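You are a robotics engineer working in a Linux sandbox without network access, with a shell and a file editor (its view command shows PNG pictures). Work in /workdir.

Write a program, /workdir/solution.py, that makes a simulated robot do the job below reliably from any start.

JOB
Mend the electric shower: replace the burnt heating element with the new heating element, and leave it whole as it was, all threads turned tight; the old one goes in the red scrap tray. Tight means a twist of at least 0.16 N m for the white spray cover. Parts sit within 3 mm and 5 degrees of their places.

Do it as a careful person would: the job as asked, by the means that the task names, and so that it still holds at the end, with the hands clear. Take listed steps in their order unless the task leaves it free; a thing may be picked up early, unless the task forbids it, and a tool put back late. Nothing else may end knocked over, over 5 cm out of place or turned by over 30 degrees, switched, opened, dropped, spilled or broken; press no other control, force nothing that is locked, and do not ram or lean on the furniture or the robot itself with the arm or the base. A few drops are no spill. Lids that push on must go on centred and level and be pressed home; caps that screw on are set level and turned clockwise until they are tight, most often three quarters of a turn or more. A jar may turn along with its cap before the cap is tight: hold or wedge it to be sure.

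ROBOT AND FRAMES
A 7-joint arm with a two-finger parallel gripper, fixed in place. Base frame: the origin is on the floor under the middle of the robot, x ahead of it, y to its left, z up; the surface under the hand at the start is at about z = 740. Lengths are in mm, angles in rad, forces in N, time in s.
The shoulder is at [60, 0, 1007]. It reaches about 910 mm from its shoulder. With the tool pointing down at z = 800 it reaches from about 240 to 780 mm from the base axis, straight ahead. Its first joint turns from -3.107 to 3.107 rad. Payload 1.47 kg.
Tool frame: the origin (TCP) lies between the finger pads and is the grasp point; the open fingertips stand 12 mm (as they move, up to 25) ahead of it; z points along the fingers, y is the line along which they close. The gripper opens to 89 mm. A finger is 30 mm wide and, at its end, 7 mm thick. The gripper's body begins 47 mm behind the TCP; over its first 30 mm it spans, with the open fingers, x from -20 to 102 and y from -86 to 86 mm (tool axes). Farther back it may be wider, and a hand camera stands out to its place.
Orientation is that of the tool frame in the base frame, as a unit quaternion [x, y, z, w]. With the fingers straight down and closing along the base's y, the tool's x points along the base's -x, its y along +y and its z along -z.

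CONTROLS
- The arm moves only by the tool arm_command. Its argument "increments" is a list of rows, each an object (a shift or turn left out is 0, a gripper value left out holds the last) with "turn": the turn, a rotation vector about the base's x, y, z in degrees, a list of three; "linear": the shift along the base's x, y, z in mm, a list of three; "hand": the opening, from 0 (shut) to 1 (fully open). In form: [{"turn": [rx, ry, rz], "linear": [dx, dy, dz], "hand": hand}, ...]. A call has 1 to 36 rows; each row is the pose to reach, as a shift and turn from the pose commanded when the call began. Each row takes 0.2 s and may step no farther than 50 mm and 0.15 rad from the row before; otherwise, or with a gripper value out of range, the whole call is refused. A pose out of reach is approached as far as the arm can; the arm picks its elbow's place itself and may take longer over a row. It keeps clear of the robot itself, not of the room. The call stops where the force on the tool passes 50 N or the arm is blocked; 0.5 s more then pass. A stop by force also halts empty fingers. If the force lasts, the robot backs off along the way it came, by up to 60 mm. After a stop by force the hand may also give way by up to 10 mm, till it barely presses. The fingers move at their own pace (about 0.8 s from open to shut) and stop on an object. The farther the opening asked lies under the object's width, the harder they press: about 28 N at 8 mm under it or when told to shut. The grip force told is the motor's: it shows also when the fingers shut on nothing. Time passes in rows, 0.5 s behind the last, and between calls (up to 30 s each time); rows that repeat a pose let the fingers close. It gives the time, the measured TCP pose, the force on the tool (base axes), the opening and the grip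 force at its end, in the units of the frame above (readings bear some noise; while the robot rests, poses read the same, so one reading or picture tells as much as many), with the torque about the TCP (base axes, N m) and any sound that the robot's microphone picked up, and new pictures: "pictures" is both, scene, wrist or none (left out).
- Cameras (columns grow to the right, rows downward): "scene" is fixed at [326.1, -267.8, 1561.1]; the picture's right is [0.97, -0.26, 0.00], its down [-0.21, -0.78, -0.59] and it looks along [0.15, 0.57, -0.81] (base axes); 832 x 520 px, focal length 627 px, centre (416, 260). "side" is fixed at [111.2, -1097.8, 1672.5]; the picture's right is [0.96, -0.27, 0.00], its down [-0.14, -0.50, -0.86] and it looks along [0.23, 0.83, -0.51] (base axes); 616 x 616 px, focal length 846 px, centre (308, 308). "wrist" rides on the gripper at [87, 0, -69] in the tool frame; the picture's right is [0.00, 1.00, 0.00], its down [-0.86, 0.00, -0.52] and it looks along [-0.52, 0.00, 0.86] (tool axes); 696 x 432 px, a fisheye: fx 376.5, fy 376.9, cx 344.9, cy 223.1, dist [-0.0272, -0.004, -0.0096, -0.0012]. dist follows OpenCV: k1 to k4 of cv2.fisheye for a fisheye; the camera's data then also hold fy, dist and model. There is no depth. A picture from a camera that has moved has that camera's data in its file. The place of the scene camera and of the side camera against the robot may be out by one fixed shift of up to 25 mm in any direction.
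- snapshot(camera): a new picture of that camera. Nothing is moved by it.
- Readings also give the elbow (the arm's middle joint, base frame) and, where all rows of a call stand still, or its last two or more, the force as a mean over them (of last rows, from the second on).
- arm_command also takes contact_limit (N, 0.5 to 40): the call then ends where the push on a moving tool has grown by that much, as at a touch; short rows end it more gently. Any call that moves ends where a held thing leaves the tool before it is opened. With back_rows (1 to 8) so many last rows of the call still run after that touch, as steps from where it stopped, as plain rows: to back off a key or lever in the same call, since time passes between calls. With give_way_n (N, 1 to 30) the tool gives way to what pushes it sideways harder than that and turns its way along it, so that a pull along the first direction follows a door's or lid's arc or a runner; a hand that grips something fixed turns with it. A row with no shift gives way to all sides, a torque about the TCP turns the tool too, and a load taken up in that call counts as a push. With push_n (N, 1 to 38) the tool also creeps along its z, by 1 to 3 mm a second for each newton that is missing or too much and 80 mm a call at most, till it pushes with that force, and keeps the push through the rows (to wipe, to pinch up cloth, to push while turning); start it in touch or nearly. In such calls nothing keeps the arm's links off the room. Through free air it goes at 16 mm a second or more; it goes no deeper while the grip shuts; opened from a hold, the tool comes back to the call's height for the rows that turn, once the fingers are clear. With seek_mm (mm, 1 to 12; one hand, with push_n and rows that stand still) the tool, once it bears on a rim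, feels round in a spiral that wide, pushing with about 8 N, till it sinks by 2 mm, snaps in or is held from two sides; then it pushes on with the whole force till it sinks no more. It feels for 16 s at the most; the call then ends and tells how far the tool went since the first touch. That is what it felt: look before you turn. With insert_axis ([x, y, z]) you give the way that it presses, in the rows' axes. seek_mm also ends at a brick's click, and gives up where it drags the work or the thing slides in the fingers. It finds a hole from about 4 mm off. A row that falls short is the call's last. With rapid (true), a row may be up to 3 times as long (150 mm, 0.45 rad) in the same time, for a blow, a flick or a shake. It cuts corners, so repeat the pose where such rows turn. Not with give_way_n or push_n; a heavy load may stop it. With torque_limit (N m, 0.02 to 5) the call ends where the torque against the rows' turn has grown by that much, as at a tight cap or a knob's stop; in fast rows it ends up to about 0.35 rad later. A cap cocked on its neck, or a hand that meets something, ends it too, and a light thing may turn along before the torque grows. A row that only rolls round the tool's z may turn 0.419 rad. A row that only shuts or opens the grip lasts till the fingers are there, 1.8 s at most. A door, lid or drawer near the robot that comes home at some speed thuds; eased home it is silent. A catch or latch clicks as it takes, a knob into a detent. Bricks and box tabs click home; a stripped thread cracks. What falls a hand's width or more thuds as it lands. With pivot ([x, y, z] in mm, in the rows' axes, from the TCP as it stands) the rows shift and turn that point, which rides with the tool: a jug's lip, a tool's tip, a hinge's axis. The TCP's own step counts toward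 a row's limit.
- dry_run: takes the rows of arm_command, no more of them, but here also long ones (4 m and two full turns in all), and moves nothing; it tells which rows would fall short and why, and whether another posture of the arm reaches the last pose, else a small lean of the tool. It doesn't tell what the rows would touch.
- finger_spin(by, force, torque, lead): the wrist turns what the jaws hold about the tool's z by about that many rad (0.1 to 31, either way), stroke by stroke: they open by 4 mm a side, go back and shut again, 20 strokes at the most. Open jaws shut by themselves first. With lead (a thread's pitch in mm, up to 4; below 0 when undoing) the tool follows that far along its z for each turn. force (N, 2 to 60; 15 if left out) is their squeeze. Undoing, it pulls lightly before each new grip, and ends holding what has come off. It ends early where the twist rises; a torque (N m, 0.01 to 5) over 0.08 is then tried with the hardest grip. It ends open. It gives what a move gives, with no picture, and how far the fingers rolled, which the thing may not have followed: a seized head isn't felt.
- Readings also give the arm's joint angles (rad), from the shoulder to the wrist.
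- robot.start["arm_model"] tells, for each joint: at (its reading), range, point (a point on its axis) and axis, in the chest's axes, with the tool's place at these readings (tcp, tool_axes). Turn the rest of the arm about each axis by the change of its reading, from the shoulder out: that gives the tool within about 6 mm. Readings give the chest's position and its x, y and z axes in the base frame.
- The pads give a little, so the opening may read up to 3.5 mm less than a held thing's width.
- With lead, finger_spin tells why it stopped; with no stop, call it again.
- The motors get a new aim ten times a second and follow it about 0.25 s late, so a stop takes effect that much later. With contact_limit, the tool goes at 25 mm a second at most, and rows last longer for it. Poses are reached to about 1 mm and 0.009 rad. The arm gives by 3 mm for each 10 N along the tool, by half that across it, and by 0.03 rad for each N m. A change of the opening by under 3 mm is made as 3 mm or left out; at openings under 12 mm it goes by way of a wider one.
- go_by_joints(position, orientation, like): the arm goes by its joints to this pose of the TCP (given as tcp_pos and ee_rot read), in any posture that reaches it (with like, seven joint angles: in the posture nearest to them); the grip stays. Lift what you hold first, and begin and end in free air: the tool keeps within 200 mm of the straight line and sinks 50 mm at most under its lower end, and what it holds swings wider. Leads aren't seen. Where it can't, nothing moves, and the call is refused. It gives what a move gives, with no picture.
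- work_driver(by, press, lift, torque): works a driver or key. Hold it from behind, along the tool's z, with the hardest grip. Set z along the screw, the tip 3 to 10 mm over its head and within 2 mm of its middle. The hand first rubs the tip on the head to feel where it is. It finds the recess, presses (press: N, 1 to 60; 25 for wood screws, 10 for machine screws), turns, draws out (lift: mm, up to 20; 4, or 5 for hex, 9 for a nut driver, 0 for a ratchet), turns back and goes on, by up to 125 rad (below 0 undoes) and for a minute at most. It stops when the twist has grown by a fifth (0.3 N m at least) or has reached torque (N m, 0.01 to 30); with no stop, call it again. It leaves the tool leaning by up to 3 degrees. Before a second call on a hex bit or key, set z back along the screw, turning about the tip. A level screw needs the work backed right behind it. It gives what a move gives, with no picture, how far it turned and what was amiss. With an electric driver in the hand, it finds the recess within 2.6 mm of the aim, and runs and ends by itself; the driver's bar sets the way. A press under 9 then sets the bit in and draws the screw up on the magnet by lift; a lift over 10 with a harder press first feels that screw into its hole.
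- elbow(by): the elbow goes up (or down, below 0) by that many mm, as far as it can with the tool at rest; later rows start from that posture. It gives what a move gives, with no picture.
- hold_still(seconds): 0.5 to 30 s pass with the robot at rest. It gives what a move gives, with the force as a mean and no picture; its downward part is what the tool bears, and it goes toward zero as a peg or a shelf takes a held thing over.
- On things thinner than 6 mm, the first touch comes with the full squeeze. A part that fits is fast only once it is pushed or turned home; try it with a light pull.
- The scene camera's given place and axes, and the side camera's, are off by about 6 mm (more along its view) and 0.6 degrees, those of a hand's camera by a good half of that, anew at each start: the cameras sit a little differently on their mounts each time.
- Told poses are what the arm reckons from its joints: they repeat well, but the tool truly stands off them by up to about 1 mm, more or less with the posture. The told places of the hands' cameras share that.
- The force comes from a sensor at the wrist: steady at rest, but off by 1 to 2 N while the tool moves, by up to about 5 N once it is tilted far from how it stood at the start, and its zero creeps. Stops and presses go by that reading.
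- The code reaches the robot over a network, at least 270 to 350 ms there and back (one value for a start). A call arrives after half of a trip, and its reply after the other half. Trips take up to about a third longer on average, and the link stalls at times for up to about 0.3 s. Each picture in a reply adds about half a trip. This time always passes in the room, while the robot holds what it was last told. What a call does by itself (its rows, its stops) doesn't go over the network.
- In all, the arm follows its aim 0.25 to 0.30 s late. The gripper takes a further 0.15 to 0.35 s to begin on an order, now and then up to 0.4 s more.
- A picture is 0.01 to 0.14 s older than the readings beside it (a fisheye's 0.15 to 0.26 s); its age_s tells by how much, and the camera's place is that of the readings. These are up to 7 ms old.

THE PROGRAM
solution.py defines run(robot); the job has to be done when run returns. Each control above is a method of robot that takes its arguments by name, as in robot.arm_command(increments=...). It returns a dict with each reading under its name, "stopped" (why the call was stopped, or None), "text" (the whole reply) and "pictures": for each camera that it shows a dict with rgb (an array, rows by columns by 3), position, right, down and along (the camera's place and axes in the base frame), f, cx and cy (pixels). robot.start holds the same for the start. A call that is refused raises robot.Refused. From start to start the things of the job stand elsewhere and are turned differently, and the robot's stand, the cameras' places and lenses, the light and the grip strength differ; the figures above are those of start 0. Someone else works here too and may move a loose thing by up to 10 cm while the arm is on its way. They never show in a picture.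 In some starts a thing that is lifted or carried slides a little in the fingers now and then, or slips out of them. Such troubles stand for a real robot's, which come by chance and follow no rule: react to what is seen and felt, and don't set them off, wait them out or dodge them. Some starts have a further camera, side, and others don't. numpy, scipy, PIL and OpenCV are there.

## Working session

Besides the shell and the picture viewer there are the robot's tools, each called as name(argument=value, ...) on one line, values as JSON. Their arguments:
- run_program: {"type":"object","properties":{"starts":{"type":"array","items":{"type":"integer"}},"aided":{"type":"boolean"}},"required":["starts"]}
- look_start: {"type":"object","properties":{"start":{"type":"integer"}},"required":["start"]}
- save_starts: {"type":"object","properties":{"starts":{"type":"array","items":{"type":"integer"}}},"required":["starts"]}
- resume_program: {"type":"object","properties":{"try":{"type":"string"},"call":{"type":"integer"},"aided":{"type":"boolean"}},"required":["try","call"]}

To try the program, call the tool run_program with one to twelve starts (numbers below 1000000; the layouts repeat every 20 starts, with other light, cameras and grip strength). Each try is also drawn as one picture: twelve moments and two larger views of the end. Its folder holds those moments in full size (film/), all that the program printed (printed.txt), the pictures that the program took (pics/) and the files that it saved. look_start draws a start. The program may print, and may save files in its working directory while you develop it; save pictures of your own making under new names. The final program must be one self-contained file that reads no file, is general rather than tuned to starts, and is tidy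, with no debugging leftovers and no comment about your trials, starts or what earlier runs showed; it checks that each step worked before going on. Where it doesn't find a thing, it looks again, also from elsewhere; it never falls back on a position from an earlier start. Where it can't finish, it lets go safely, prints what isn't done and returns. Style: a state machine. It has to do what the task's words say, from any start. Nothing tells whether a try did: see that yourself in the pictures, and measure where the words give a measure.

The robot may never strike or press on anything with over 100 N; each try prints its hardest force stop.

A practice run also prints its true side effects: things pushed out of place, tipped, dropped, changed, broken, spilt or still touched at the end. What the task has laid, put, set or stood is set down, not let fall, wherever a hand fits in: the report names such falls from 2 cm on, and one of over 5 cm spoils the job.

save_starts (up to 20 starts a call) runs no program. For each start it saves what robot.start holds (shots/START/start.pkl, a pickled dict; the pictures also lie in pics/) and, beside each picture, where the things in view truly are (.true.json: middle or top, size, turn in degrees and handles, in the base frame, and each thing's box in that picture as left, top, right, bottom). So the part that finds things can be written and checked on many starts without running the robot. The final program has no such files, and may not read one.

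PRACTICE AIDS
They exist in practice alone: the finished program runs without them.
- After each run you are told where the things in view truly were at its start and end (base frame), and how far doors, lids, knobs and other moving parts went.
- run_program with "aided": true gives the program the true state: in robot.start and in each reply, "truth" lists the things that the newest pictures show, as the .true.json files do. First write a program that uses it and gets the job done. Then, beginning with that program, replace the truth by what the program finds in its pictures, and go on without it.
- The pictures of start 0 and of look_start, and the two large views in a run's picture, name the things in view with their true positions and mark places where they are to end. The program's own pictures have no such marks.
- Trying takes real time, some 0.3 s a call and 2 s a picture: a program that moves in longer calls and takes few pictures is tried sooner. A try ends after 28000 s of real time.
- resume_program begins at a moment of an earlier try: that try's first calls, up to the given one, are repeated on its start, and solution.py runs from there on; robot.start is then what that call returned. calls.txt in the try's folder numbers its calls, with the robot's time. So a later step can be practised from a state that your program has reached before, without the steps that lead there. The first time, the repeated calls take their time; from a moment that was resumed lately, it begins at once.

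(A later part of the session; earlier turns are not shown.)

```bash
cd /workdir/dev; cat src/10_base.py src/20_arm.py
```

```text
"""Mends the electric shower: cover off, cup off, burnt element into the scrap tray,
new element in, cup on, cover screwed tight.  Everything is found with the wrist camera.

Lengths are in mm and forces in N; headings and tilts are in degrees.
"""
import contextlib
import itertools
from functools import cached_property, lru_cache

import cv2
import numpy as np
from scipy import ndimage
from scipy.optimize import least_squares
from scipy.spatial import ConvexHull
from scipy.spatial.transform import Rotation

X, Y, UP = np.eye(3)


class Trouble(Exception):
    """A step did not work out."""


# ---------------------------------------------------------------- geometry

def rotation(vector):
    """Rotation matrix of a rotation vector in rad."""
    return cv2.Rodrigues(np.asarray(vector, float))[0]


def rotation_vector(matrix):
    return Rotation.from_matrix(matrix).as_rotvec()


def turn(axis, degrees):
    return rotation(np.asarray(axis) * np.radians(degrees))


def aligning(vector, target):
    """The least rotation that turns one unit vector into another."""
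    axis = np.cross(vector, target)
    sine = np.linalg.norm(axis) + 1e-12
    return rotation(axis / sine * np.arctan2(sine, vector @ target))


def direction(heading):
    return turn(UP, heading) @ X


def heading_of(vector):
    return float(np.degrees(np.arctan2(vector[1], vector[0])))


def wrap(degrees):
    return (degrees + 180.0) % 360.0 - 180.0


def level_distance(a, b):
    return float(np.hypot(a[0] - b[0], a[1] - b[1]))


def tilt_of(axis):
    """Angle between a unit vector and the vertical."""
    return float(np.degrees(np.arccos(np.clip(axis[2], -1, 1))))


class Pose:
    """A place p and axes R.  `pose @ other` chains two poses, `pose @ points` carries points."""

    def __init__(self, p, R=np.eye(3)):
        self.p, self.R = np.array(p, float), np.array(R, float)

    def __matmul__(self, other):
        if isinstance(other, Pose):
            return Pose(self.p + self.R @ other.p, self.R @ other.R)
        return np.asarray(other, float) @ self.R.T + self.p

    def inverse(self):
        return Pose(-self.R.T @ self.p, self.R.T)

    def shifted(self, shift):
        return Pose(self.p + shift, self.R)

    def at_height(self, z):
        return Pose([self.p[0], self.p[1], z], self.R)

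    def nudged(self, step):
        """Shifted by step[:3] and turned about its origin by the rotation vector step[3:]."""
        return Pose(self.p + step[:3], rotation(step[3:6]) @ self.R)

    def step_to(self, other):
        return np.r_[other.p - self.p, rotation_vector(other.R @ self.R.T)]


def hand_axes(heading, pitch=0.0, lean=0.0):
    """Tool axes with the camera on the side `heading` and the fingers down, then pitched
    towards that side and leant across it."""
    return turn(UP, heading) @ turn(X, lean) @ turn(Y, -pitch) @ np.diag([1.0, -1.0, -1.0])


def hand_with(point_in_hand, place, axes):
    """The tool pose with these axes that brings a point of the tool frame to a place."""
    return Pose(np.asarray(place) - axes @ np.asarray(point_in_hand), axes)


def straight_way(start, goal, pace=40.0):
    """Poses from a start (left out) to a goal, at most `pace` mm and 8 degrees apart."""
    step = start.step_to(goal)
    count = int(max(np.linalg.norm(step[:3]) / pace, np.linalg.norm(step[3:]) / 0.14)) + 1
    return [start.nudged(step * index / count) for index in range(1, count + 1)]


def box_corners(low, high):
    return np.array(list(itertools.product(*zip(low, high))), float)


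def circle(radius, z, count=36):
    angle = np.arange(count) * 2 * np.pi / count
    return np.c_[radius * np.cos(angle), radius * np.sin(angle), np.full(count, float(z))]


# ---------------------------------------------------------------- the arm

OPEN = 89.0
FINGER_HALF_WIDTH = 15.0


def fingertip(opening):
    """How far the fingertips stand ahead of the TCP at an opening."""
    return float(np.interp(opening, [0, 22, 40, 60, 75, OPEN], [24.0, 24.5, 23.7, 20.7, 16.8, 11.6]))


def fingertip_corners(opening):
    return np.array([[side * FINGER_HALF_WIDTH, 0, fingertip(opening)] for side in (-1, 1)])


def finger_boxes(opening):
    """Boxes (low corner, high corner) in the tool frame that hold the fingers and their links."""
    tip, inner = fingertip(opening), opening / 2
    steps = [(0, 7, 0, 17), (0, 11, 17, 40), (0, 17, 40, 50), (0, 30, 50, 60)]
    return [(np.array([-FINGER_HALF_WIDTH, min(ys), tip - back]), np.array([FINGER_HALF_WIDTH, max(ys), tip - front]))
            for near, far, front, back in steps
            for ys in ((inner + near, inner + far), (-inner - near, -inner - far))]


class Kinematics:
    """Forward and inverse kinematics from the arm model that the robot tells."""

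    def __init__(self, start):
        model = start["arm_model"]
        chest = Pose(start["chest position"], np.array(start["chest axes"]).T)
        self.zero = np.array(model["at"])
        self.points = chest @ model["point"]
        self.axes = np.array(model["axis"]) @ chest.R.T
        self.axes /= np.linalg.norm(self.axes, axis=1, keepdims=True)
        self.tool = chest @ Pose(model["tcp"], np.array(model["tool_axes"]).T)
        self.shoulder = self.points[1]
        self.low, self.high = np.array(model["range"]).T + [[0.15], [-0.15]]
        self.low[[3, 5]] = 0.7, -0.7        # the elbow stays bent, the hand off the forearm
        self.high[[3, 5]] = 3.03, 2.4

    def bearing(self, place):
        """Heading from the shoulder to a place."""
        return heading_of(np.asarray(place) - self.shoulder)

    def wrist_distance(self, pose):
        return float(np.linalg.norm(pose @ [0, 0, -247] - self.shoulder))

    def forward(self, q):
        """The tool's pose, and a point and the axis of each joint."""
        R, shift, points, axes = np.eye(3), np.zeros(3), [], []
        for point, axis, angle in zip(self.points, self.axes, q - self.zero):
            points.append(R @ point + shift)
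            axes.append(R @ axis)
            R = R @ rotation(axis * angle)
            shift = points[-1] - R @ point
        return Pose(shift, R) @ self.tool, np.array(points), np.array(axes)

    def solve(self, goal, seed):
        """Joint angles near the seed, with its swing of the elbow, that reach a pose; or None."""
        q, free = np.array(seed, float), [0, 1, 3, 4, 5, 6]
        for _ in range(40):
            tool, points, axes = self.forward(q)
            error = tool.step_to(goal) / [300, 300, 300, 1, 1, 1]
            if np.linalg.norm(error) < 1e-3:
                return q
            jacobian = np.c_[np.cross(axes, tool.p - points) / 300, axes].T[:, free]
            step = jacobian.T @ np.linalg.solve(jacobian @ jacobian.T + 1e-3 * np.eye(6), error)
            q[free] += step * min(1.0, 0.4 / np.abs(step).max())
        return None

    def excess(self, q):
        """How far a posture lies outside of the joints' easy ranges."""
        return np.inf if q is None else max(np.max(self.low - q), np.max(q - self.high), 0.0)

    def follow(self, q, *goals):
        """Joint angles at the end of the straight ways from a posture through some poses; or None."""
        allowed = self.excess(q) + 0.03
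        for goal in goals:
            for pose in straight_way(self.forward(q)[0], goal, pace=80.0):
                q = self.solve(pose, q)
                if self.excess(q) > allowed:
                    return None
        return q

    def joint_way(self, first, last):
        """The tool's poses as the joints go evenly from one posture to another."""
        return [self.forward(q)[0] for q in np.linspace(first, last, int(np.abs(last - first).max() / 0.1) + 2)]

    def posture(self, goal, *then):
        """An elbow-up posture for a pose, from which the further poses lie straight on; or None."""
        if self.wrist_distance(goal) > 722:
            return None
        bearing = self.bearing(goal.p)
        roll = np.radians(wrap(bearing - heading_of(np.cross(goal.R[:, 1], -UP))))
        for twist in (0.0, -1.2, 1.2):
            q = self.solve(goal, [np.radians(bearing), 0.4, 0, 1.7, twist, 1.0, roll - twist])
            if q is None:
                continue
            q[[4, 6]] = np.radians(wrap(np.degrees(q[[4, 6]])))
            if self.excess(q) == 0 and self.follow(q, *then) is not None:
                return q
        return None


class Arm:
    """The robot's controls in terms of absolute poses."""

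    def __init__(self, robot):
        self.robot = robot
        self.kinematics = Kinematics(robot.start)
        self.holding = False
        self.read(robot.start)
        self.aim = self.pose

    def read(self, reply):
        self.reply = reply
        self.pose = Pose(reply["tcp_pos"], Rotation.from_quat(reply["ee_rot"]).as_matrix())
        self.joints = np.array(reply["joint angles"], float)
        self.opening = float(reply["opening"])
        self.force = np.array(reply.get("mean force", reply["force"]), float)
        self.twist = float(reply["wrist_torque"][2])

    def check_hold(self):
        if self.holding and (self.opening < 6 or "left the tool" in self.reply["text"]):
            self.holding = False
            raise Trouble("the part has slipped from the fingers")

    def trace(self, poses, opening=None, **limits):
        """Goes through poses, one a row.  With a contact or torque limit, tells whether that ended it."""
        for first in range(0, len(poses), 20):
            part = poses[first:first + 20]
            rows = [{"linear": step[:3].tolist(), "turn": np.degrees(step[3:]).tolist()}
                    for step in map(self.aim.step_to, part)]
            if opening is not None:
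                rows[0]["hand"] = opening / OPEN
            self.read(self.robot.arm_command(increments=rows, **limits))
            stopped, short = self.reply["stopped"] or "", "out of reach" in self.reply["text"]
            strayed = not limits and np.linalg.norm(self.pose.p - part[-1].p) > 2 and np.linalg.norm(self.force) < 3
            self.aim = self.pose if stopped or short or strayed else part[-1]
            self.check_hold()
            if limits and "asked" in stopped:
                return True
            if stopped or short:
                raise Trouble("a move fell short: " + (stopped or "out of reach"))
        return False

    def move(self, goal, pace=40.0, rest=0, **options):
        return self.trace(straight_way(self.aim, goal, pace) + [goal] * rest, **options)

    def shift(self, shift, **options):
        return self.move(self.aim.shifted(shift), **options)

    def strive(self, goal):
        """Goes straight towards a pose in free air, as far as the arm can."""
        holding = self.holding
        try:
            self.move(goal)
        except Trouble:
            if holding != self.holding:
                raise

    def swing(self, goal, posture):
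        """Goes by the joints to a pose in free air, and into a posture."""
        self.read(self.robot.go_by_joints(position=goal.p.tolist(), like=posture.tolist(),
                                          orientation=Rotation.from_matrix(goal.R).as_quat().tolist()))
        self.aim = self.pose
        self.check_hold()

    def lower(self, goal, limit=8.0):
        """Goes straight to a pose near things, where nothing should be met."""
        start = self.aim
        if self.move(goal, pace=5.0, contact_limit=limit):
            self.move(start)
            raise Trouble("something is in the way")

    def settle(self, goal, within=0.4):
        """Goes to a pose in free air and works off the error that the readings show."""
        self.move(goal, rest=1)
        for _ in range(4):
            error = goal.p - self.pose.p
            if np.linalg.norm(error) <= within:
                break
            self.shift(0.7 * error, rest=1)

    def grip(self, opening):
        self.holding = False
        self.move(self.aim, opening=opening, rest=2)

    def bear(self, force, seconds=1.0, **options):
        """Pushes along the tool with a force."""
        self.read(self.robot.arm_command(increments=[{}] * round(seconds / 0.2), push_n=force, **options))
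        self.aim = self.pose
        self.check_hold()
```

```bash
cd /workdir/dev; cat src/30_camera.py; cat debug.py off.py
```

```text
# ---------------------------------------------------------------- the wrist camera

class Camera:
    """The wrist camera: its place on the tool and the tint of the table in its pictures."""

    def __init__(self, arm):
        self.arm = arm
        picture = arm.robot.start["pictures"]["wrist"]
        axes = np.array([picture["right"], picture["down"], picture["along"]]).T
        self.mount = arm.pose.inverse() @ Pose(picture["position"], Rotation.from_matrix(axes).as_matrix())
        self.tint = table_tint(picture["rgb"])

    def look(self, load=()):
        """A view; the points of a load in the hand count as hiding what is behind them."""
        picture = self.arm.robot.snapshot(camera="wrist")["pictures"]["wrist"]
        return View(picture, self.arm.pose, self.arm.opening, self, load)

    def aimed(self, target, distance, heading, pitch):
        """The tool pose in which the camera looks at a target from a distance."""
        return hand_with(self.mount @ [0, 0, distance], target, hand_axes(heading, pitch))


class View:
    """One fisheye picture with the pose of the tool that took it."""

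    def __init__(self, picture, hand, opening, camera, load=()):
        self.rgb, self.hand, self.camera = picture["rgb"], hand, camera
        self.hiding = [box_corners(low - 0.7, high + 0.7) for low, high in finger_boxes(opening)] + [load]
        self.colour = log_colour(self.rgb)
        self.focal = np.array([picture["f"], picture["fy"]])
        self.centre = np.array([picture["cx"], picture["cy"]])
        self.bend = np.r_[np.asarray(picture["dist"])[::-1], 1.0]

    @property
    def eye(self):
        return self.hand @ self.camera.mount

    def project(self, points):
        local = self.eye.inverse() @ points
        radius = np.linalg.norm(local[..., :2], axis=-1) + 1e-9
        angle = np.minimum(np.arctan2(radius, local[..., 2]), 1.3)
        return local[..., :2] * (angle * np.polyval(self.bend, angle ** 2) / radius)[..., None] * self.focal + self.centre

    def ray(self, pixels):
        flat = (np.asarray(pixels, float) - self.centre) / self.focal
        bent = np.linalg.norm(flat, axis=-1) + 1e-9
        angle = bent
        for _ in range(12):
            angle = bent / np.polyval(self.bend, angle ** 2)
        return np.concatenate([flat * (np.sin(angle) / bent)[..., None], np.cos(angle)[..., None]], -1) @ self.eye.R.T

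    def hit(self, pixels, frame):
        """Where the rays of pixels meet the xy plane of a frame from above, in that frame."""
        rays, origin = self.ray(pixels) @ frame.R, frame.inverse() @ self.eye.p
        return origin - rays * (origin[2] / np.minimum(rays[..., 2], -1e-3))[..., None]

    def shows(self, materials, grid):
        """For a grid of points: how much each looks like each material, and whether it is in plain view."""
        pixels = self.project(grid).astype(np.float32)
        colour = np.moveaxis(cv2.remap(self.colour, pixels, None, cv2.INTER_LINEAR) - self.camera.tint, 2, 0)
        clear = cv2.remap(self.clear, pixels, None, cv2.INTER_NEAREST)[..., None]
        return np.dstack([material(*colour) for material in materials]) * clear, clear

    def brightness(self, points):
        return ndimage.map_coordinates(self.colour[..., 2], self.project(points).T[::-1], order=1) - self.camera.tint[2]

    @cached_property
    def clear(self):
        """1 on the pixels that neither the fingers, their load nor the rim of the lens hide."""
        rows, columns = np.indices(self.rgb.shape[:2])
        mask = (np.hypot(columns - self.centre[0], rows - self.centre[1]) < 0.95 * self.focal[0]).astype(np.uint8)
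        for points in filter(len, self.hiding):
            outline = self.project(self.hand @ points)
            cv2.fillConvexPoly(mask, cv2.convexHull(outline.round().astype(np.int32)), 0)
        return mask


def ramp(value, zero, one):
    return np.clip((value - zero) / (one - zero), 0, 1).astype(np.float32)


def log_colour(rgb):
    level = np.log(cv2.GaussianBlur(rgb.astype(np.float32), (0, 0), 0.8) + 4)
    return np.dstack([level[..., 0] - level[..., 1], level[..., 2] - level[..., 1], level.mean(2)])


def table_tint(rgb):
    """The commonest colour of a picture taken over the table."""
    colours = log_colour(rgb)[::3, ::3].reshape(-1, 3)
    colours = colours[(colours[:, 2] > 3.3) & (colours[:, 0] < -0.05)]
    tint = np.median(colours, axis=0)
    for reach in (0.15, 0.08):
        tint = np.median(colours[np.linalg.norm(colours[:, :2] - tint[:2], axis=1) < reach], axis=0)
    return tint


# Materials: how much a colour looks like each, from 0 to 1.  Redness, blueness and
# brightness are logarithms, and 0 on the table.

def table(red, blue, light):
    return ramp(red, 0.17, 0.11) * ramp(abs(blue), 0.24, 0.16) * ramp(light, -1.5, -1.2)


def grey(red, blue, light):
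    return ramp(red, 0.08, 0.18) * ramp(red, 0.42, 0.34) * ramp(blue, -0.2, -0.05) * ramp(light, -1.5, -1.2)


def white(red, blue, light):
    return grey(red, blue, light) * ramp(light, 0.3, 0.5)


def ceramic(red, blue, light):
    return grey(red, blue, light) * ramp(red - blue, 0.01, 0.07) * ramp(light, -0.35, 0.05)


def sooty(red, blue, light):
    return (ramp(red, 0.1, 0.2) * ramp(red, 0.68, 0.52) * ramp(blue, -0.08, 0.0)
            * ramp(red - blue, 0.02, 0.08) * ramp(light, 0.5, 0.3))


def brass(red, blue, light):
    return ramp(blue, -0.28, -0.5) * ramp(red, 0.15, 0.3)


def wood(red, blue, light):
    return ramp(red, 0.2, 0.38) * ramp(red, 0.85, 0.7) * ramp(blue, 0.04, -0.06)


def red_plastic(red, blue, light):
    return ramp(red, 0.45, 0.75) * ramp(blue, -0.15, -0.05)


def blue_plastic(red, blue, light):
    return ramp(blue - red, 0.12, 0.36)


# ======== development hooks
import pickle, sys, time, functools, traceback, builtins
np.set_printoptions(precision=2, suppress=True, linewidth=200)
_N = [0]; STATE = ['v']; _CALLS = [0]; _G = globals(); _AG = [0]; _J = [None]; TRUTH = {}
def _look(self, load=()):
    reply = self.arm.robot.snapshot(camera="wrist"); _CALLS[0] += 1
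    picture = reply["pictures"]["wrist"]
    self.truth = {t['name']: t for t in reply.get("truth") or [] if 'centre' in t}; TRUTH.update(self.truth)
    fr = sys._getframe(1)
    while fr.f_code.co_name in ('new', 'look_at', '<listcomp>') and fr.f_back: fr = fr.f_back
    tag = STATE[0] + '-' + fr.f_code.co_name; j = _J[0]
    pickle.dump(dict(pic=picture, p=self.arm.pose.p, R=self.arm.pose.R, opening=self.arm.opening, truth=reply.get('truth'), tint=self.tint, load=load,
                     mount=(self.mount.p, self.mount.R), q=self.arm.joints, t=self.arm.reply['t'], part=j and j.part.name, height=j and j.bench.height,
                     floor=fr.f_locals.get('floor'), shower=j and j.scout.shower and (j.scout.shower.p, j.scout.shower.R)), open('%03d_%s.pkl' % (_N[0], tag), 'wb'))
    view = View(picture, self.arm.pose, self.arm.opening, self, load); view.n = _N[0]; view.truth = self.truth
    _N[0] += 1
    return view
Camera.look = _look
NAMES = {'blue cup': 'blue chamber cup', 'spray cover': 'white spray cover', 'scrap tray': 'red scrap tray'}
def _truth(view, shape): return view.truth.get(NAMES.get(shape.name, shape.name))
def _vs(view, shape, pose):
    t = _truth(view, shape)
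    if not pose: return 'None truth %s' % (t and (t['centre'], t['yaw'], t['tilt']),)
    c = pose @ ([0, 0, -29.5] if shape.name == COVER.name else [0, 0, 0])
    return 'at %s tilt %.1f' % (c.round(1), tilt_of(pose.R[:, 2])) + (' err %s (yaw %s tilt %s)' % ((c - t['centre']).round(1), t['yaw'], t['tilt']) if t else '')
def _wrap(owner, name, after=None, before=None):
    old = getattr(owner, name) if not isinstance(owner, dict) else owner[name]
    @functools.wraps(old)
    def new(*a, **k):
        if before: before(*a, **k)
        r = old(*a, **k)
        if after: after(r, *a, **k)
        return r
    if isinstance(owner, dict): owner[name] = new
    else: setattr(owner, name, new)
def _state(name):
    old = getattr(Job, name)
    @functools.wraps(old)
    def new(self):
        STATE[0] = name; _J[0] = self
        if name not in ('decide', 'advance'): print('== %s %s t=%.0f call %d' % (name, self.part.name.split()[0], self.arm.reply['t'], _CALLS[0]))
        try: return old(self)
        except (Trouble, self.arm.robot.Refused) as e:
            print('!! %d %s: %s | p %s op %.0f call %d' % (self.step, name, e, self.arm.pose.p.round(), self.arm.opening, _CALLS[0]))
            print('   q', self.arm.joints, [f.name for f in traceback.extract_tb(e.__traceback__) if f.name != 'new'])
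            if 'short' in str(e) or 'slipped' in str(e): print('   ', self.arm.reply['text'][-500:].split('elbow')[-1].split('chest pos')[0].replace('\n', ' | '))
            raise
    setattr(Job, name, new)
_names = list(Job.__dict__)
for _n in _names[_names.index('survey'):]:
    if callable(Job.__dict__[_n]) and Job.__dict__[_n].__code__.co_argcount == 1: _state(_n)
def _read(r, self, reply):
    if reply is not self.robot.start: _CALLS[0] += 1
    if 'heard' in reply['text']: print('   HEARD', reply['text'].split('heard:')[1].split('\n')[0], 't', reply['t'], 'call', _CALLS[0], self.pose.p)
_wrap(Arm, 'read', _read)
_wrap(_G, 'fit_shape', lambda r, *a, **k: _AG.__setitem__(0, r[1]))
_wrap(_G, 'measure', lambda r, views, shape, guess: print('   measure', views[-1].n, shape.name, _vs(views[-1], shape, r), 'agree %s' % _AG[0] if shape is not COVER else ''))
_wrap(_G, 'recognise', lambda r, views, shape, floor: print('   recognise', views[0].n, shape.name, _vs(views[0], shape, r), 'agree %s' % _AG[0]))
_wrap(_G, 'unevenness', lambda r, view, face: print('   uneven %.3f' % r, view.n, 'face tilt %.0f' % tilt_of(face.R[:, 2])))
_wrap(_G, 'calibrate', lambda r, cam, *a: print('   calibrated', r.p, cam.mount.p))
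_wrap(Scout, 'chart', lambda r, self, *a: print('   shower', self.shower.p, round(heading_of(self.shower.R[:, 0]), 2)))
_wrap(Scout, 'socket_is_empty', lambda r, *a: print('   socket empty', r))
_wrap(Pilot, 'unwind', before=lambda self: print('   UNWIND', self.arm.pose.p, self.arm.joints), after=lambda r, self: print('   unwound', self.arm.joints))
_wrap(Fitter, 'touch_down', lambda r, self, *a, **k: print('   touch %.1f' % r, self.arm.pose.p, 'F', self.arm.force))
_wrap(Fitter, 'shut', lambda r, self, *a: STATE[0] in ('unscrew', 'tighten') or print('   shut', self.arm.opening, 'gf', self.arm.reply['grasp_force'], 'p', self.arm.pose.p))
_wrap(Fitter, 'look_in_hand', lambda r, self: self.part in ELEMENTS or print('   in hand', r, _N[0] - 1, self.in_hand.p, 'pitch %.1f' % self.pitches()[0], _vs(self.camera, self.part, self.arm.pose @ self.in_hand), _AG[0]))
_wrap(Fitter, 'best', lambda r, self, e: print('   grasp', r.pose.p, 'pitch %.0f' % (np.degrees(np.arcsin(r.pose.R[2, 0]))), 'heading %.0f' % heading_of(np.cross(r.pose.R[:, 1], -UP)), r.opening, r.width, 'cost %.1f' % r.cost, 'feel' * bool(r.feel), 'ready' * bool(r.ready)))
_wrap(Fitter, 'parking', lambda r, self: print('   parking', r[0], 'heading %.0f pitch %.0f' % r[1:]))
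_wrap(Arm, 'bear', lambda r, self, f, *a, **k: print('   bear', f, self.pose.p, 'F', self.force, self.reply['text'].split('chest axes')[1].split('\n', 1)[-1][:200] if 'seek_mm' in k else ''))
_wrap(_G, 'find_pins', lambda r, view, e: print('   pins', view.n, None if r is None else (e.inverse() @ r.p, view.hand.inverse() @ r.p), _AG[0], (lambda t: t and (t['centre'], t['tilt']))(_truth(view, NEW_ELEMENT))))
_wrap(_G, 'find_socket', lambda r, view, s: print('   holes', r and s.inverse() @ r.p))
def _trace(r, self, poses, opening=None, **k):
    if STATE[0] == 'plug' and k.get('contact_limit') in (3, 6):
        loc = sys._getframe(2).f_back.f_locals
        print('   tap', r, self.pose.p, 'aimed', poses[-1].p, 'F', self.force, (loc['socket'].inverse() @ self.pose @ loc['tips']) if 'belief' in loc else '')
    if len(poses) > 3 and not k and np.linalg.norm(self.pose.p - self.aim.p) > 2: print('   OFF', self.pose.p - self.aim.p, self.force)
_wrap(Arm, 'trace', _trace)
_wrap(Fitter, 'turn_knob', lambda r, self, *a, **k: r and print('   tight at', a, self.arm.twist))
_wrap(Fitter, 'release', before=lambda self, *a: print('   release', self.part.name, self.arm.pose.p, 'T', self.arm.twist))
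_wrap(_G, 'fit_cover', lambda r, view, guess, level=True: STATE[0] == 'inspect' and print('   inspect', r and (r[0].p - guess.p, tilt_of(r[0].R[:, 2]))))
def print(*a):
    line = ' '.join(map(str, a)); open('log.txt', 'a').write(line + '\n')
    if line.startswith(('!!', 'Stopped', 'The shower', '##')): builtins.print(line[:200])
# ---- drop tests: open the fingers somewhere along a carry
DROPS = {}
_RNG = [None]; _PLAN = [None]
_old_trace = Arm.trace
def _drop_trace(self, poses, opening=None, **limits):
    j = _J[0]
    if _RNG[0] is None: _RNG[0] = np.random.default_rng(int(self.robot.start['pictures']['wrist']['rgb'].astype(int).sum()) + DROPS.get('seed', 0))
    if j is None or not j.in_hand or not self.holding: _PLAN[0] = None; return _old_trace(self, poses, opening, **limits)
    if _PLAN[0] is None:
        key = j.step; DROPS.setdefault('done', {}); n = DROPS['done'].get(key, 0)
        _PLAN[0] = _RNG[0].uniform(*DROPS.get('range', (0, 500))) if n < DROPS.get('most', 1) and _RNG[0].random() < DROPS.get(key, 0) else 1e9
    way = np.cumsum([np.linalg.norm(b.p - a.p) for a, b in zip([self.aim] + poses, poses)])
    if limits or way[-1] < _PLAN[0]: _PLAN[0] -= way[-1]; return _old_trace(self, poses, opening, **limits)
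    k = int(np.argmax(way >= _PLAN[0])); first = max(0, k - 14)
    if first: _old_trace(self, poses[:first], opening)
    part = poses[first:k + 3]
    rows = [{"linear": s[:3].tolist(), "turn": np.degrees(s[3:]).tolist()} for s in map(self.aim.step_to, part)]
    rows[k - first]['hand'] = min(self.opening + 12, 89) / 89
    self.holding = False; self.read(self.robot.arm_command(increments=rows + rows[-1:] * 3)); self.aim = self.pose
    DROPS['done'][j.step] = DROPS['done'].get(j.step, 0) + 1
    T = {}
    for cam in ('scene', 'wrist'): T.update({t['name']: t for t in self.robot.snapshot(camera=cam).get('truth') or [] if 'centre' in t}); _CALLS[0] += 1
    t = T.get(NAMES.get(j.part.name, j.part.name)); s = j.scout.shower.p
    print('## drop', j.step, 'at', (poses[k].p - s).round(), '->', t and ((np.array(t['centre']) - s).round(), t['tilt']))
    raise Trouble("the part has slipped from the fingers (test)")
Arm.trace = _drop_trace
"""offline loader"""
import glob, pickle, os, sys, time
for f in sorted(glob.glob('/workdir/dev/src/*.py')): exec(compile(open(f).read(), f, 'exec'))
np.set_printoptions(precision=2, suppress=True, linewidth=170)
LAY=pickle.load(open('/workdir/dev/layouts.pkl','rb'))
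class FakeCam(Camera):
    def __init__(s): pass
def load(run, pat='*', cam=None):
    out=[]; fs=sorted(glob.glob(f'/workdir/runs/{run}/[0-9]*_{pat}.pkl')) if isinstance(pat,str) else [glob.glob(f'/workdir/runs/{run}/{i:03d}_*.pkl')[0] for i in pat]
    for f in fs:
        d=pickle.load(open(f,'rb'))
        if cam is None:
            cam=FakeCam(); cam.mount=Pose(*d['mount'])
            cam.tint=d.get('tint')
            if cam.tint is None and 'table_tint' in globals(): cam.tint=table_tint(pickle.load(open(f'/workdir/shots/{int(run.split("start")[1])%20}/start.pkl','rb'))['pictures']['wrist']['rgb'])
        v=View(d['pic'],Pose(d['p'],d['R']),d['opening'],cam,d.get('load',())); v.d=d; v.name=os.path.basename(f)[:-4]
        v.truth={t['name']:t for t in d['truth'] or [] if 'centre' in t}; out.append(v)
    return out
RUNS=sorted([os.path.basename(f) for f in glob.glob('/workdir/runs/019_*')+glob.glob('/workdir/runs/020_*')],key=lambda s:int(s.split('start')[1]))
def save(ims,cols,out='a',scale=1):
    ims=[np.dstack([i]*3) if i.ndim==2 else i for i in ims]
    ims=[cv2.resize(np.clip(i,0,255).astype(np.uint8),None,fx=scale,fy=scale,interpolation=cv2.INTER_AREA if scale<1 else cv2.INTER_CUBIC) for i in ims]
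    H=max(i.shape[0] for i in ims); W=max(i.shape[1] for i in ims)
    ims=[cv2.copyMakeBorder(i,0,H-i.shape[0],0,W-i.shape[1],0) for i in ims]
    while len(ims)%cols: ims.append(ims[0]*0)
    cv2.imwrite(f'/workdir/tmp/{out}.png',np.vstack([np.hstack(ims[i:i+cols]) for i in range(0,len(ims),cols)])[:,:,::-1])
```

```bash
cd /workdir/dev; cat src/40_vision.py
```

```text
# ---------------------------------------------------------------- finding things by their outlines

def cylinder(radius, bottom, top, y=0.0):
    return np.vstack([circle(radius, bottom), circle(radius, top)]) + y * Y


class Shape:
    """A thing as convex parts, each with the material that it shows (None: any other).

    `rests` are the ways in which it can lie flat, the usual one first: the direction that is then up, and
    the height of its origin.  `headings` are the turns at which it then looks different, and `tilts`
    those at which its z may point when it has fallen.
    """

    def __init__(self, name, parts, rests=((UP, 0.0),), headings=(0,), tilts=(0,)):
        self.name, self.parts, self.rests, self.headings, self.tilts = name, parts, rests, headings, tilts
        self.lying = Pose(rests[0][1] * UP, aligning(rests[0][0], UP))
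        self.kinds = list(dict.fromkeys(kind for kind, _ in parts if kind))
        self.weights = np.float32([1.0, 2.5][:len(self.kinds)])     # a second material is a small, telling detail
        self.points = np.vstack([points for _, points in parts])
        self.radius = float(np.linalg.norm(self.points, axis=1).max())

    def paint(self, project, pose, size, eye):
        """The share of each material in each pixel of a square picture, as seen from the eye."""
        canvas = np.zeros((3 * size, 3 * size, 3), np.uint8)
        parts = [(kind, pose @ points) for kind, points in self.parts]
        for kind, points in sorted(parts, key=lambda part: -np.linalg.norm(part[1].mean(0) - eye)):
            outline = cv2.convexHull(((3 * project(points) + 1) * 16).round().astype(np.int32))
            cv2.fillConvexPoly(canvas, outline, [255 * (kind == other) for other in self.kinds], shift=4)
        shares = cv2.resize(canvas, (size, size), interpolation=cv2.INTER_AREA)
        return shares[..., :len(self.kinds)].astype(np.float32) / 255


# An element's z runs from its pins to its head, its y along the row of pins.
ELEMENT_HALF, ELEMENT_RADIUS, PIN_ROW = 27.0, 9.0, (-8.0, 0.0, 8.0)
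HEAD, COLLAR = box_corners([-7, -10, 15], [7, 10, 27]), box_corners([-7, -13, -19], [7, 13, -14])
PINS = [(brass, cylinder(1.5, -ELEMENT_HALF, -19, y)) for y in PIN_ROW]
NEW_ELEMENT, BURNT_ELEMENT = ELEMENTS = [
    Shape(name, [(kind, HEAD), (kind, cylinder(8.3, -14, 15)), (kind, COLLAR)] + PINS,
          [(X, ELEMENT_RADIUS), (-X, ELEMENT_RADIUS), (Y, 12.0), (-Y, 12.0)], range(0, 360, 15), (65, 90, 115))
    for name, kind in (("new heating element", ceramic), ("burnt heating element", sooty))]
PLUG = Shape("pins", [(kind, points + 23 * UP) for kind, points in PINS + [(None, COLLAR)]])
# The cup's z points to its closed end.
CUP_RADIUS, CUP_HALF = 23.6, 31.0
CUP = Shape("blue cup", [(blue_plastic, cylinder(CUP_RADIUS, -CUP_HALF, CUP_HALF))],
            [(UP, CUP_HALF), (X, 24.5), (-X, 24.5), (-UP, CUP_HALF)], tilts=(0, 30, 60, 90))
# The cover's origin lies in the plane of its outer ring of spray holes.
COVER_RADIUS, COVER_SKIRT, KNOB_RADIUS, KNOB_TOP = 56.5, 77.0, 20.0, 18.0
SKIRT, KNOB = cylinder(COVER_RADIUS, -COVER_SKIRT, -3), cylinder(KNOB_RADIUS, 2, KNOB_TOP)
COVER = Shape("spray cover", [(None, SKIRT), (white, cylinder(52, -1, 0)), (None, KNOB)],
              [(UP, COVER_SKIRT), (X, COVER_RADIUS), (-X, COVER_RADIUS)], tilts=(0, 15, 30))
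FALLEN_COVER = Shape("spray cover", [(grey, SKIRT), (grey, KNOB)], COVER.rests[1:], range(0, 360, 30), (60, 90))
TRAY_FLOOR = -10.0
TRAY_WALLS = [box_corners([60, -44, -14], [64, 44, 14]), box_corners([-64, 40, -14], [64, 44, 14])]
TRAY = Shape("scrap tray", [(red_plastic, box_corners([-64, -44, -14], [64, 44, TRAY_FLOOR]))]
             + [(red_plastic, wall * [side, side, 1]) for wall in TRAY_WALLS for side in (-1, 1)], [(UP, 14.0)], range(0, 180, 10))
BOARD = Shape("element board", [(wood, box_corners([-65, -25, -9], [65, 25, 9]))], [(UP, 9.0)], range(0, 180, 10))
# The shower's origin lies on its axis at the height of the table; its pipe points along its x.
PLATE_TOP, SOCKET_TOP, COVER_SEAT = 70.0, 79.0, 139.0
SEATS = {BURNT_ELEMENT: 98.0, NEW_ELEMENT: 98.0, CUP: 101.0, COVER: COVER_SEAT}
BASE = [(wood, box_corners([-65, -85, 0], [105, 85, 17])), (wood, box_corners([-18, -75, 16], [18, 75, 43]))]
SHOWER = Shape("shower", BASE + [(None, cylinder(COVER_RADIUS, 35, COVER_SEAT))], headings=range(0, 360, 6))
SHOWER_BODY = Shape("shower body", BASE + [(None, cylinder(COVER_RADIUS, 16, PLATE_TOP)),
                                           (None, cylinder(22, PLATE_TOP, SOCKET_TOP)),
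                                           (None, box_corners([0, -15, 16], [115, 15, 62]))])

SLIDE = np.eye(6)[:2]


def swivel(axis, lever, offset=0 * UP):
    """The turn about an axis that moves a point at that lever by 1 mm, for a thing that is offset from the axis."""
    return np.r_[np.cross(axis, offset), axis][None] / lever


class Patch:
    """A straightened cut-out of a view round the place where a shape is expected."""

    def __init__(self, view, shape, centre, margin=14.0):
        self.shape, self.eye = shape, view.eye.p
        self.distance = np.linalg.norm(centre - self.eye)
        along = (centre - self.eye) / self.distance
        right = np.cross(view.eye.R[:, 1], along)
        right /= np.linalg.norm(right)
        self.axes = np.c_[right, np.cross(along, right), along]
        self.scale = max(self.distance / view.focal[0], shape.radius / 70)
        self.size = int(2 * (shape.radius + margin) / self.scale)
        offsets = (np.moveaxis(np.indices((self.size, self.size))[::-1], 0, 2) - (self.size - 1) / 2) * self.scale
        grid = centre + offsets @ self.axes[:, :2].T
        self.seen, self.clear = view.shows(shape.kinds, grid)

    def project(self, points):
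        local = (points - self.eye) @ self.axes
        return local[:, :2] * self.distance / np.maximum(local[:, 2:], 10) / self.scale + (self.size - 1) / 2

    def painted(self, pose):
        return self.shape.paint(self.project, pose, self.size, self.eye)

    def mismatch(self, pose, blur):
        return cv2.GaussianBlur((self.painted(pose) - self.seen) * self.clear * self.shape.weights, (0, 0), blur).ravel()

    def overlap(self, pose):
        """For each material: the areas of the intersection and the union of the painted shape with what is seen near it."""
        painted = self.painted(pose)
        near = ndimage.maximum_filter(painted.max(2), 2 * int(4 / self.scale) + 1)[..., None] * self.clear
        return (np.minimum(painted, self.seen) * near).sum((0, 1)), (np.maximum(painted, self.seen) * near).sum((0, 1))


def fit_shape(views, shape, guess, freedoms, stiffness=0.02, blurs=(5, 2.5, 1.2)):
    """Moves a shape from a guess along its freedoms till it covers what the views show.

    Gives the pose and how well each material agrees, from 0 to 1.  The stiffness holds each freedom at the guess.
    """
    amounts, prior = np.zeros(len(freedoms)), np.diag(np.broadcast_to(stiffness, len(freedoms)))
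    pose, patches = guess, []
    for blur in blurs:
        patches = [Patch(view, shape, pose.p) for view in views]
        probe = 0.5 * blur * min(patch.scale for patch in patches)

        def mismatch(at):
            return np.concatenate([patch.mismatch(guess.nudged(at @ freedoms), blur) for patch in patches])

        for _ in range(5):
            slopes = np.array([mismatch(amounts + step) - mismatch(amounts - step)
                               for step in probe * np.eye(len(freedoms))]) / (2 * probe)
            step = np.linalg.solve(slopes @ slopes.T + prior, -slopes @ mismatch(amounts) - prior @ amounts)
            amounts += np.clip(step, -6 * probe, 6 * probe)
            if np.abs(step).max() < 0.1 * probe:
                break
        pose = guess.nudged(amounts @ freedoms)
    shared, union = np.sum([patch.overlap(pose) for patch in patches], axis=0)
    return pose, shared / np.maximum(union, 30.0)


def search(view, shape, surface, cell=2.0):
    """Places where a shape may lie on a surface (a grid of points), as (score, pose)."""
    top = max((shape.lying @ points)[:, 2].max() for kind, points in shape.parts if kind)
    seen = cv2.split(view.shows(shape.kinds, surface + 0.9 * top * UP)[0])
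    size = 2 * int(shape.radius / cell) + 13
    best, headings = np.zeros((2, *surface.shape[:2]), np.float32)
    for heading in shape.headings:
        painted = shape.paint(lambda points: points[:, 1::-1] / cell + size // 2,
                              Pose(0 * UP, turn(UP, heading)) @ shape.lying, size, 1e4 * UP)
        score = 0.0
        for inside, image in zip(np.moveaxis(painted, 2, 0), seen):
            around = ndimage.maximum_filter(inside, 11) - ndimage.maximum_filter(inside, 3)
            weight = np.sqrt(inside.sum()) / np.sqrt(painted.sum((0, 1))).sum()
            score = score + weight * cv2.filter2D(image, -1, inside / inside.sum() - around / around.sum())
        headings[score > best], best = heading, np.maximum(best, score)
    peaks = np.argwhere((best > 0.3) & (best == ndimage.maximum_filter(best, size // 2)))
    return [(float(best[i, j]), Pose(surface[i, j], turn(UP, headings[i, j])) @ shape.lying) for i, j in peaks]


# ---------------------------------------------------------------- the cover's spray holes

RINGS = ((30.0, 2.0, 16), (38.0, 1.0, 22), (46.0, 0.0, 28))        # radius, height, holes
SPRAY_HOLES = np.vstack([circle(*ring) for ring in RINGS])


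def dark_dots(view):
    """Middles of the small dark dots on a light ground, in pixels."""
    level = cv2.GaussianBlur(view.rgb.astype(np.float32).mean(2), (0, 0), 1.0)
    ground = cv2.morphologyEx(level, cv2.MORPH_CLOSE, cv2.getStructuringElement(cv2.MORPH_ELLIPSE, (13, 13)))
    depth = (ground - level) / np.maximum(ground, 60) * view.clear
    labels, _ = ndimage.label(depth > 0.12)
    dots = []
    for label, window in enumerate(ndimage.find_objects(labels), 1):
        weight = np.where(labels[window] == label, depth[window] - 0.1, 0)
        if max(weight.shape) <= 15 and (weight > 0).sum() >= 4 and weight.max() > 0.08:
            row, column = ndimage.center_of_mass(weight)
            dots.append([window[1].start + column, window[0].start + row])
    return np.array(dots).reshape(-1, 2)


def pair_holes(view, dots, pose, within):
    """The dots that lie within so many mm of a spray hole, and those holes."""
    gaps = np.linalg.norm(dots[:, None] - view.project(pose @ SPRAY_HOLES), axis=2)
    close = gaps.min(1) * np.linalg.norm(pose.p - view.eye.p) / view.focal[0] < within
    return dots[close], SPRAY_HOLES[gaps.argmin(1)[close]]


def fit_cover(view, guess, level=True):
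    """The cover's pose from its spray holes near a guess, with the dots and holes that were paired; or None."""
    dots = dark_dots(view)
    dots = dots[np.linalg.norm(view.hit(dots, guess), axis=1) < 70]
    if len(dots) < 16:
        return None
    # First the axis, where most dots fall on the three rings; then the turn about it.
    shifts = np.array(list(itertools.product(np.arange(-14, 15.0), np.arange(-14, 15.0), [0])))
    radii = np.array([ring[0] for ring in RINGS])
    votes = []
    for rise in np.arange(-15, 16, 3.0):
        flat = view.hit(dots, guess @ Pose((rise + 1) * UP))
        off = np.abs(np.linalg.norm(flat - shifts[:, None], axis=2)[..., None] - radii).min(2)
        count = np.exp(-off ** 2).sum(1)
        votes.append((count.max(), *(shifts[count.argmax()] + rise * UP)))
    pose = guess @ Pose(max(votes)[1:])
    pose = max((pose @ Pose(0 * UP, turn(UP, angle)) for angle in np.arange(0, 180, 1.0)),
               key=lambda turned: len(pair_holes(view, dots, turned, 1.6)[0]))
    freedoms = np.eye(6)[[0, 1, 2, 5]] if level else np.eye(6)
    for within in (3.0, 2.0, 1.0):
        pixels, holes = pair_holes(view, dots, pose, within)
        if len(pixels) < max(16, 0.55 * len(dots)):
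            return None
        fit = least_squares(lambda x: (view.project(pose.nudged(x @ freedoms) @ holes) - pixels).ravel(),
                            np.zeros(len(freedoms)), loss="soft_l1", f_scale=0.5, x_scale="jac")
        pose = pose.nudged(fit.x @ freedoms)
    return pose, pixels, holes


def calibrate(camera, views, guess, height):
    """Corrects the camera's place on the tool from several views of the cover at a known height.

    Gives the cover's pose."""
    told, sightings = camera.mount, []
    for view in views:
        found = fit_cover(view, guess)
        if found and len(found[1]) >= 30:
            pose, pixels, holes = found
            if sightings and pose.R[:, 0] @ sightings[0][1].R[:, 0] < 0:    # the holes repeat after half a turn
                holes = holes * [-1, -1, 1]
            sightings.append((view, pose, pixels, holes))
    if len(sightings) < 6:
        raise Trouble("the spray holes were not seen from enough sides")
    start = sightings[0][1].at_height(height)

    def cover(x):
        return start.nudged(np.r_[x[:2], 0, 0, 0, x[2]])

    def errors(x):
        camera.mount = told.nudged(x[3:])
        misses = [(view.project(cover(x) @ holes) - pixels).ravel() for view, _, pixels, holes in sightings]
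        return np.concatenate(misses + [x[3:6] / 10, x[6:] / 0.02])

    fit = least_squares(errors, np.zeros(9), loss="soft_l1", f_scale=0.5, x_scale="jac")
    if np.median(np.abs(errors(fit.x))) > 1.5:
        camera.mount = told
        raise Trouble("the views of the cover disagree")
    return cover(fit.x)


# ---------------------------------------------------------------- the poses of the parts

def measure(views, shape, guess):
    """The pose of a thing that rests as in a guess and near it, or None if the views don't show it there."""
    tilt = tilt_of(guess.R[:, 2])
    if shape is COVER and tilt < 45:
        found = fit_cover(views[-1], guess, level=tilt < 1)
        return found and found[0]
    freedoms = np.vstack([SLIDE, swivel(UP, shape.radius)])
    pose, agreement = fit_shape(views, FALLEN_COVER if shape is COVER else shape, guess, freedoms)
    return pose if agreement[0] > least_agreement(shape) else None


def least_agreement(shape):
    return 0.48 if shape in ELEMENTS else 0.7


def lumps(views, shape, floor):
    """The places, in the room over a spot of the table, at which the views show all materials of a shape."""
    cell = shape.radius / 7
    cells = tuple(int(span / cell) for span in (240, 240, 110))
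    grid = floor + [-120, -120, min(rise for _, rise in shape.rests)] + np.moveaxis(np.indices(cells), 0, 3) * cell
    evidence, watchers = np.zeros((2, *cells))
    for view in views:
        seen, clear = (image.reshape(*cells, -1) for image in view.shows(shape.kinds, grid.reshape(cells[0], -1, 3)))
        seen, clear = (ndimage.gaussian_filter(image.astype(np.float32), (3, 3, 3, 0), mode="nearest") for image in (seen, clear))
        evidence += np.log(seen / (clear + 1e-3) + 1e-3).mean(3) * clear[..., 0]
        watchers += clear[..., 0]
    density = np.exp(evidence / (watchers + 1e-3)) * (watchers > 1.5)
    peaks = np.argwhere((density > 0.025) & (density == ndimage.maximum_filter(density, 9)))
    return [grid[tuple(peak)] for peak in sorted(peaks, key=lambda peak: -density[tuple(peak)])[:3]]


def recognise(views, shape, floor):
    """The pose of a part that lies in any way near a place on the table, or None."""
    mark = np.mean([np.vstack([points for kind, points in shape.parts if kind is each]).mean(0) for each in shape.kinds], axis=0)
    rolls = (0, 90) if shape in ELEMENTS else (0,)
    attitudes = [turn(UP, heading) @ turn(Y, -tilt) for tilt in shape.tilts for heading in range(0, 360 if tilt else 1, 15)]
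    for middle in lumps(views, shape, floor):
        patches, fits = [Patch(view, shape, middle, margin=30.0) for view in views], []

        def mismatch(pose, blur=4.0):
            return sum(np.square(patch.mismatch(pose, blur)).sum() for patch in patches)

        for roll in rolls:
            for guess in sorted((hand_with(mark, middle, axes @ turn(UP, roll)) for axes in attitudes), key=mismatch)[:3]:
                swivels = [swivel(axis, shape.radius) for axis in guess.R.T[:1 + len(rolls)]]
                fits.append(fit_shape(views, shape, guess, np.vstack([np.eye(6)[:3]] + swivels)))
        pose, agreement = min(fits, key=lambda fit: mismatch(fit[0], 1.5))
        if shape is COVER:
            found = fit_cover(views[0], pose, level=False)
            if found:
                return settled(views, shape, found[0], floor[2])
        elif (agreement[0] > least_agreement(shape) and agreement[-1] > 0.12
              and (shape not in ELEMENTS or shape is which_element(views, pose))):
            return settled(views, shape, pose, floor[2])
    return None


def which_element(views, pose):
    """The new element's coil is bright, the burnt one's dark."""
    coil = pose @ np.outer(np.arange(-10, 11), UP)
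    return NEW_ELEMENT if np.median([view.brightness(coil).mean() for view in views]) > -0.33 else BURNT_ELEMENT


def settled(views, shape, pose, height):
    """A pose made exact if it is nearly one of lying flat on the table."""
    for up, rise in shape.rests:
        if tilt_of(pose.R @ up) < (4 if shape is COVER else 25) and abs(pose.p[2] - height - rise) < 3.5:
            return measure(views[::-1], shape, Pose(pose.p, aligning(pose.R @ up, UP) @ pose.R).at_height(height + rise)) or pose
    return pose


def unevenness(view, face):
    """How much the brightness varies over an end of the cup: little on the closed one."""
    return float(np.std(view.brightness(face @ np.vstack([circle(radius, 0) for radius in (4, 8, 12, 16, 20)]))))


def measure_held(view, shape, in_hand):
    """The pose in the tool frame of the held cover or cup, or None if the view doesn't show it."""
    hand, guess = view.hand, view.hand @ in_hand
    if shape is COVER:
        found = fit_cover(view, guess, level=False)
        return found and hand.inverse() @ found[0]
    freedoms = np.vstack([np.c_[hand.R.T[[0, 2]], np.zeros((2, 3))], swivel(hand.R[:, 1], 30)])
    pose, agreement = fit_shape([view], shape, guess, freedoms, stiffness=0.05)
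    if pose.R[:, 2] @ guess.R[:, 2] > np.cos(np.radians(6)):        # the outline cannot tell so slight a tilt
        pose, agreement = fit_shape([view], shape, guess, freedoms[:2], stiffness=0.05)
    return hand.inverse() @ pose if agreement[0] > 0.8 else None


# ---------------------------------------------------------------- pins and socket

PIN_LEAD = np.array([1.0, 0.0])     # seen at a slant, the round tips look that much nearer to the camera than they are


def find_pins(view, tips):
    """The pose of the tips of the held element's pins, level with an expected pose; or None."""
    expected = tips @ Pose(4 * UP)
    patch = Patch(view, PLUG, expected.p)
    guesses = [expected @ Pose([x, y, 0]) for x in range(-24, 25, 3) for y in (-2, 0, 2)]
    guess = min(guesses, key=lambda pose: np.square(patch.mismatch(pose, 2.0)).sum())
    pose, agreement = fit_shape([view], PLUG, guess, SLIDE, stiffness=0.002, blurs=(2.5, 1.5))
    return pose @ Pose(-4 * UP) if agreement[0] > 0.4 else None


def find_socket(view, socket):
    """The pose of the socket's top from its three holes, near an expected pose; or None."""
    dots = view.hit(dark_dots(view), socket)
    dots = dots[(np.abs(dots[:, 0]) < 9) & (np.abs(dots[:, 1]) < 13)]
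    rows = [np.array(row) for row in itertools.combinations(dots[dots[:, 1].argsort()], 3)]
    misses = [np.abs(row - row.mean(0) - np.outer(PIN_ROW, Y)).max() for row in rows]
    if not rows or min(misses) > 1.2:
        return None
    return socket @ Pose(rows[int(np.argmin(misses))].mean(0))
```

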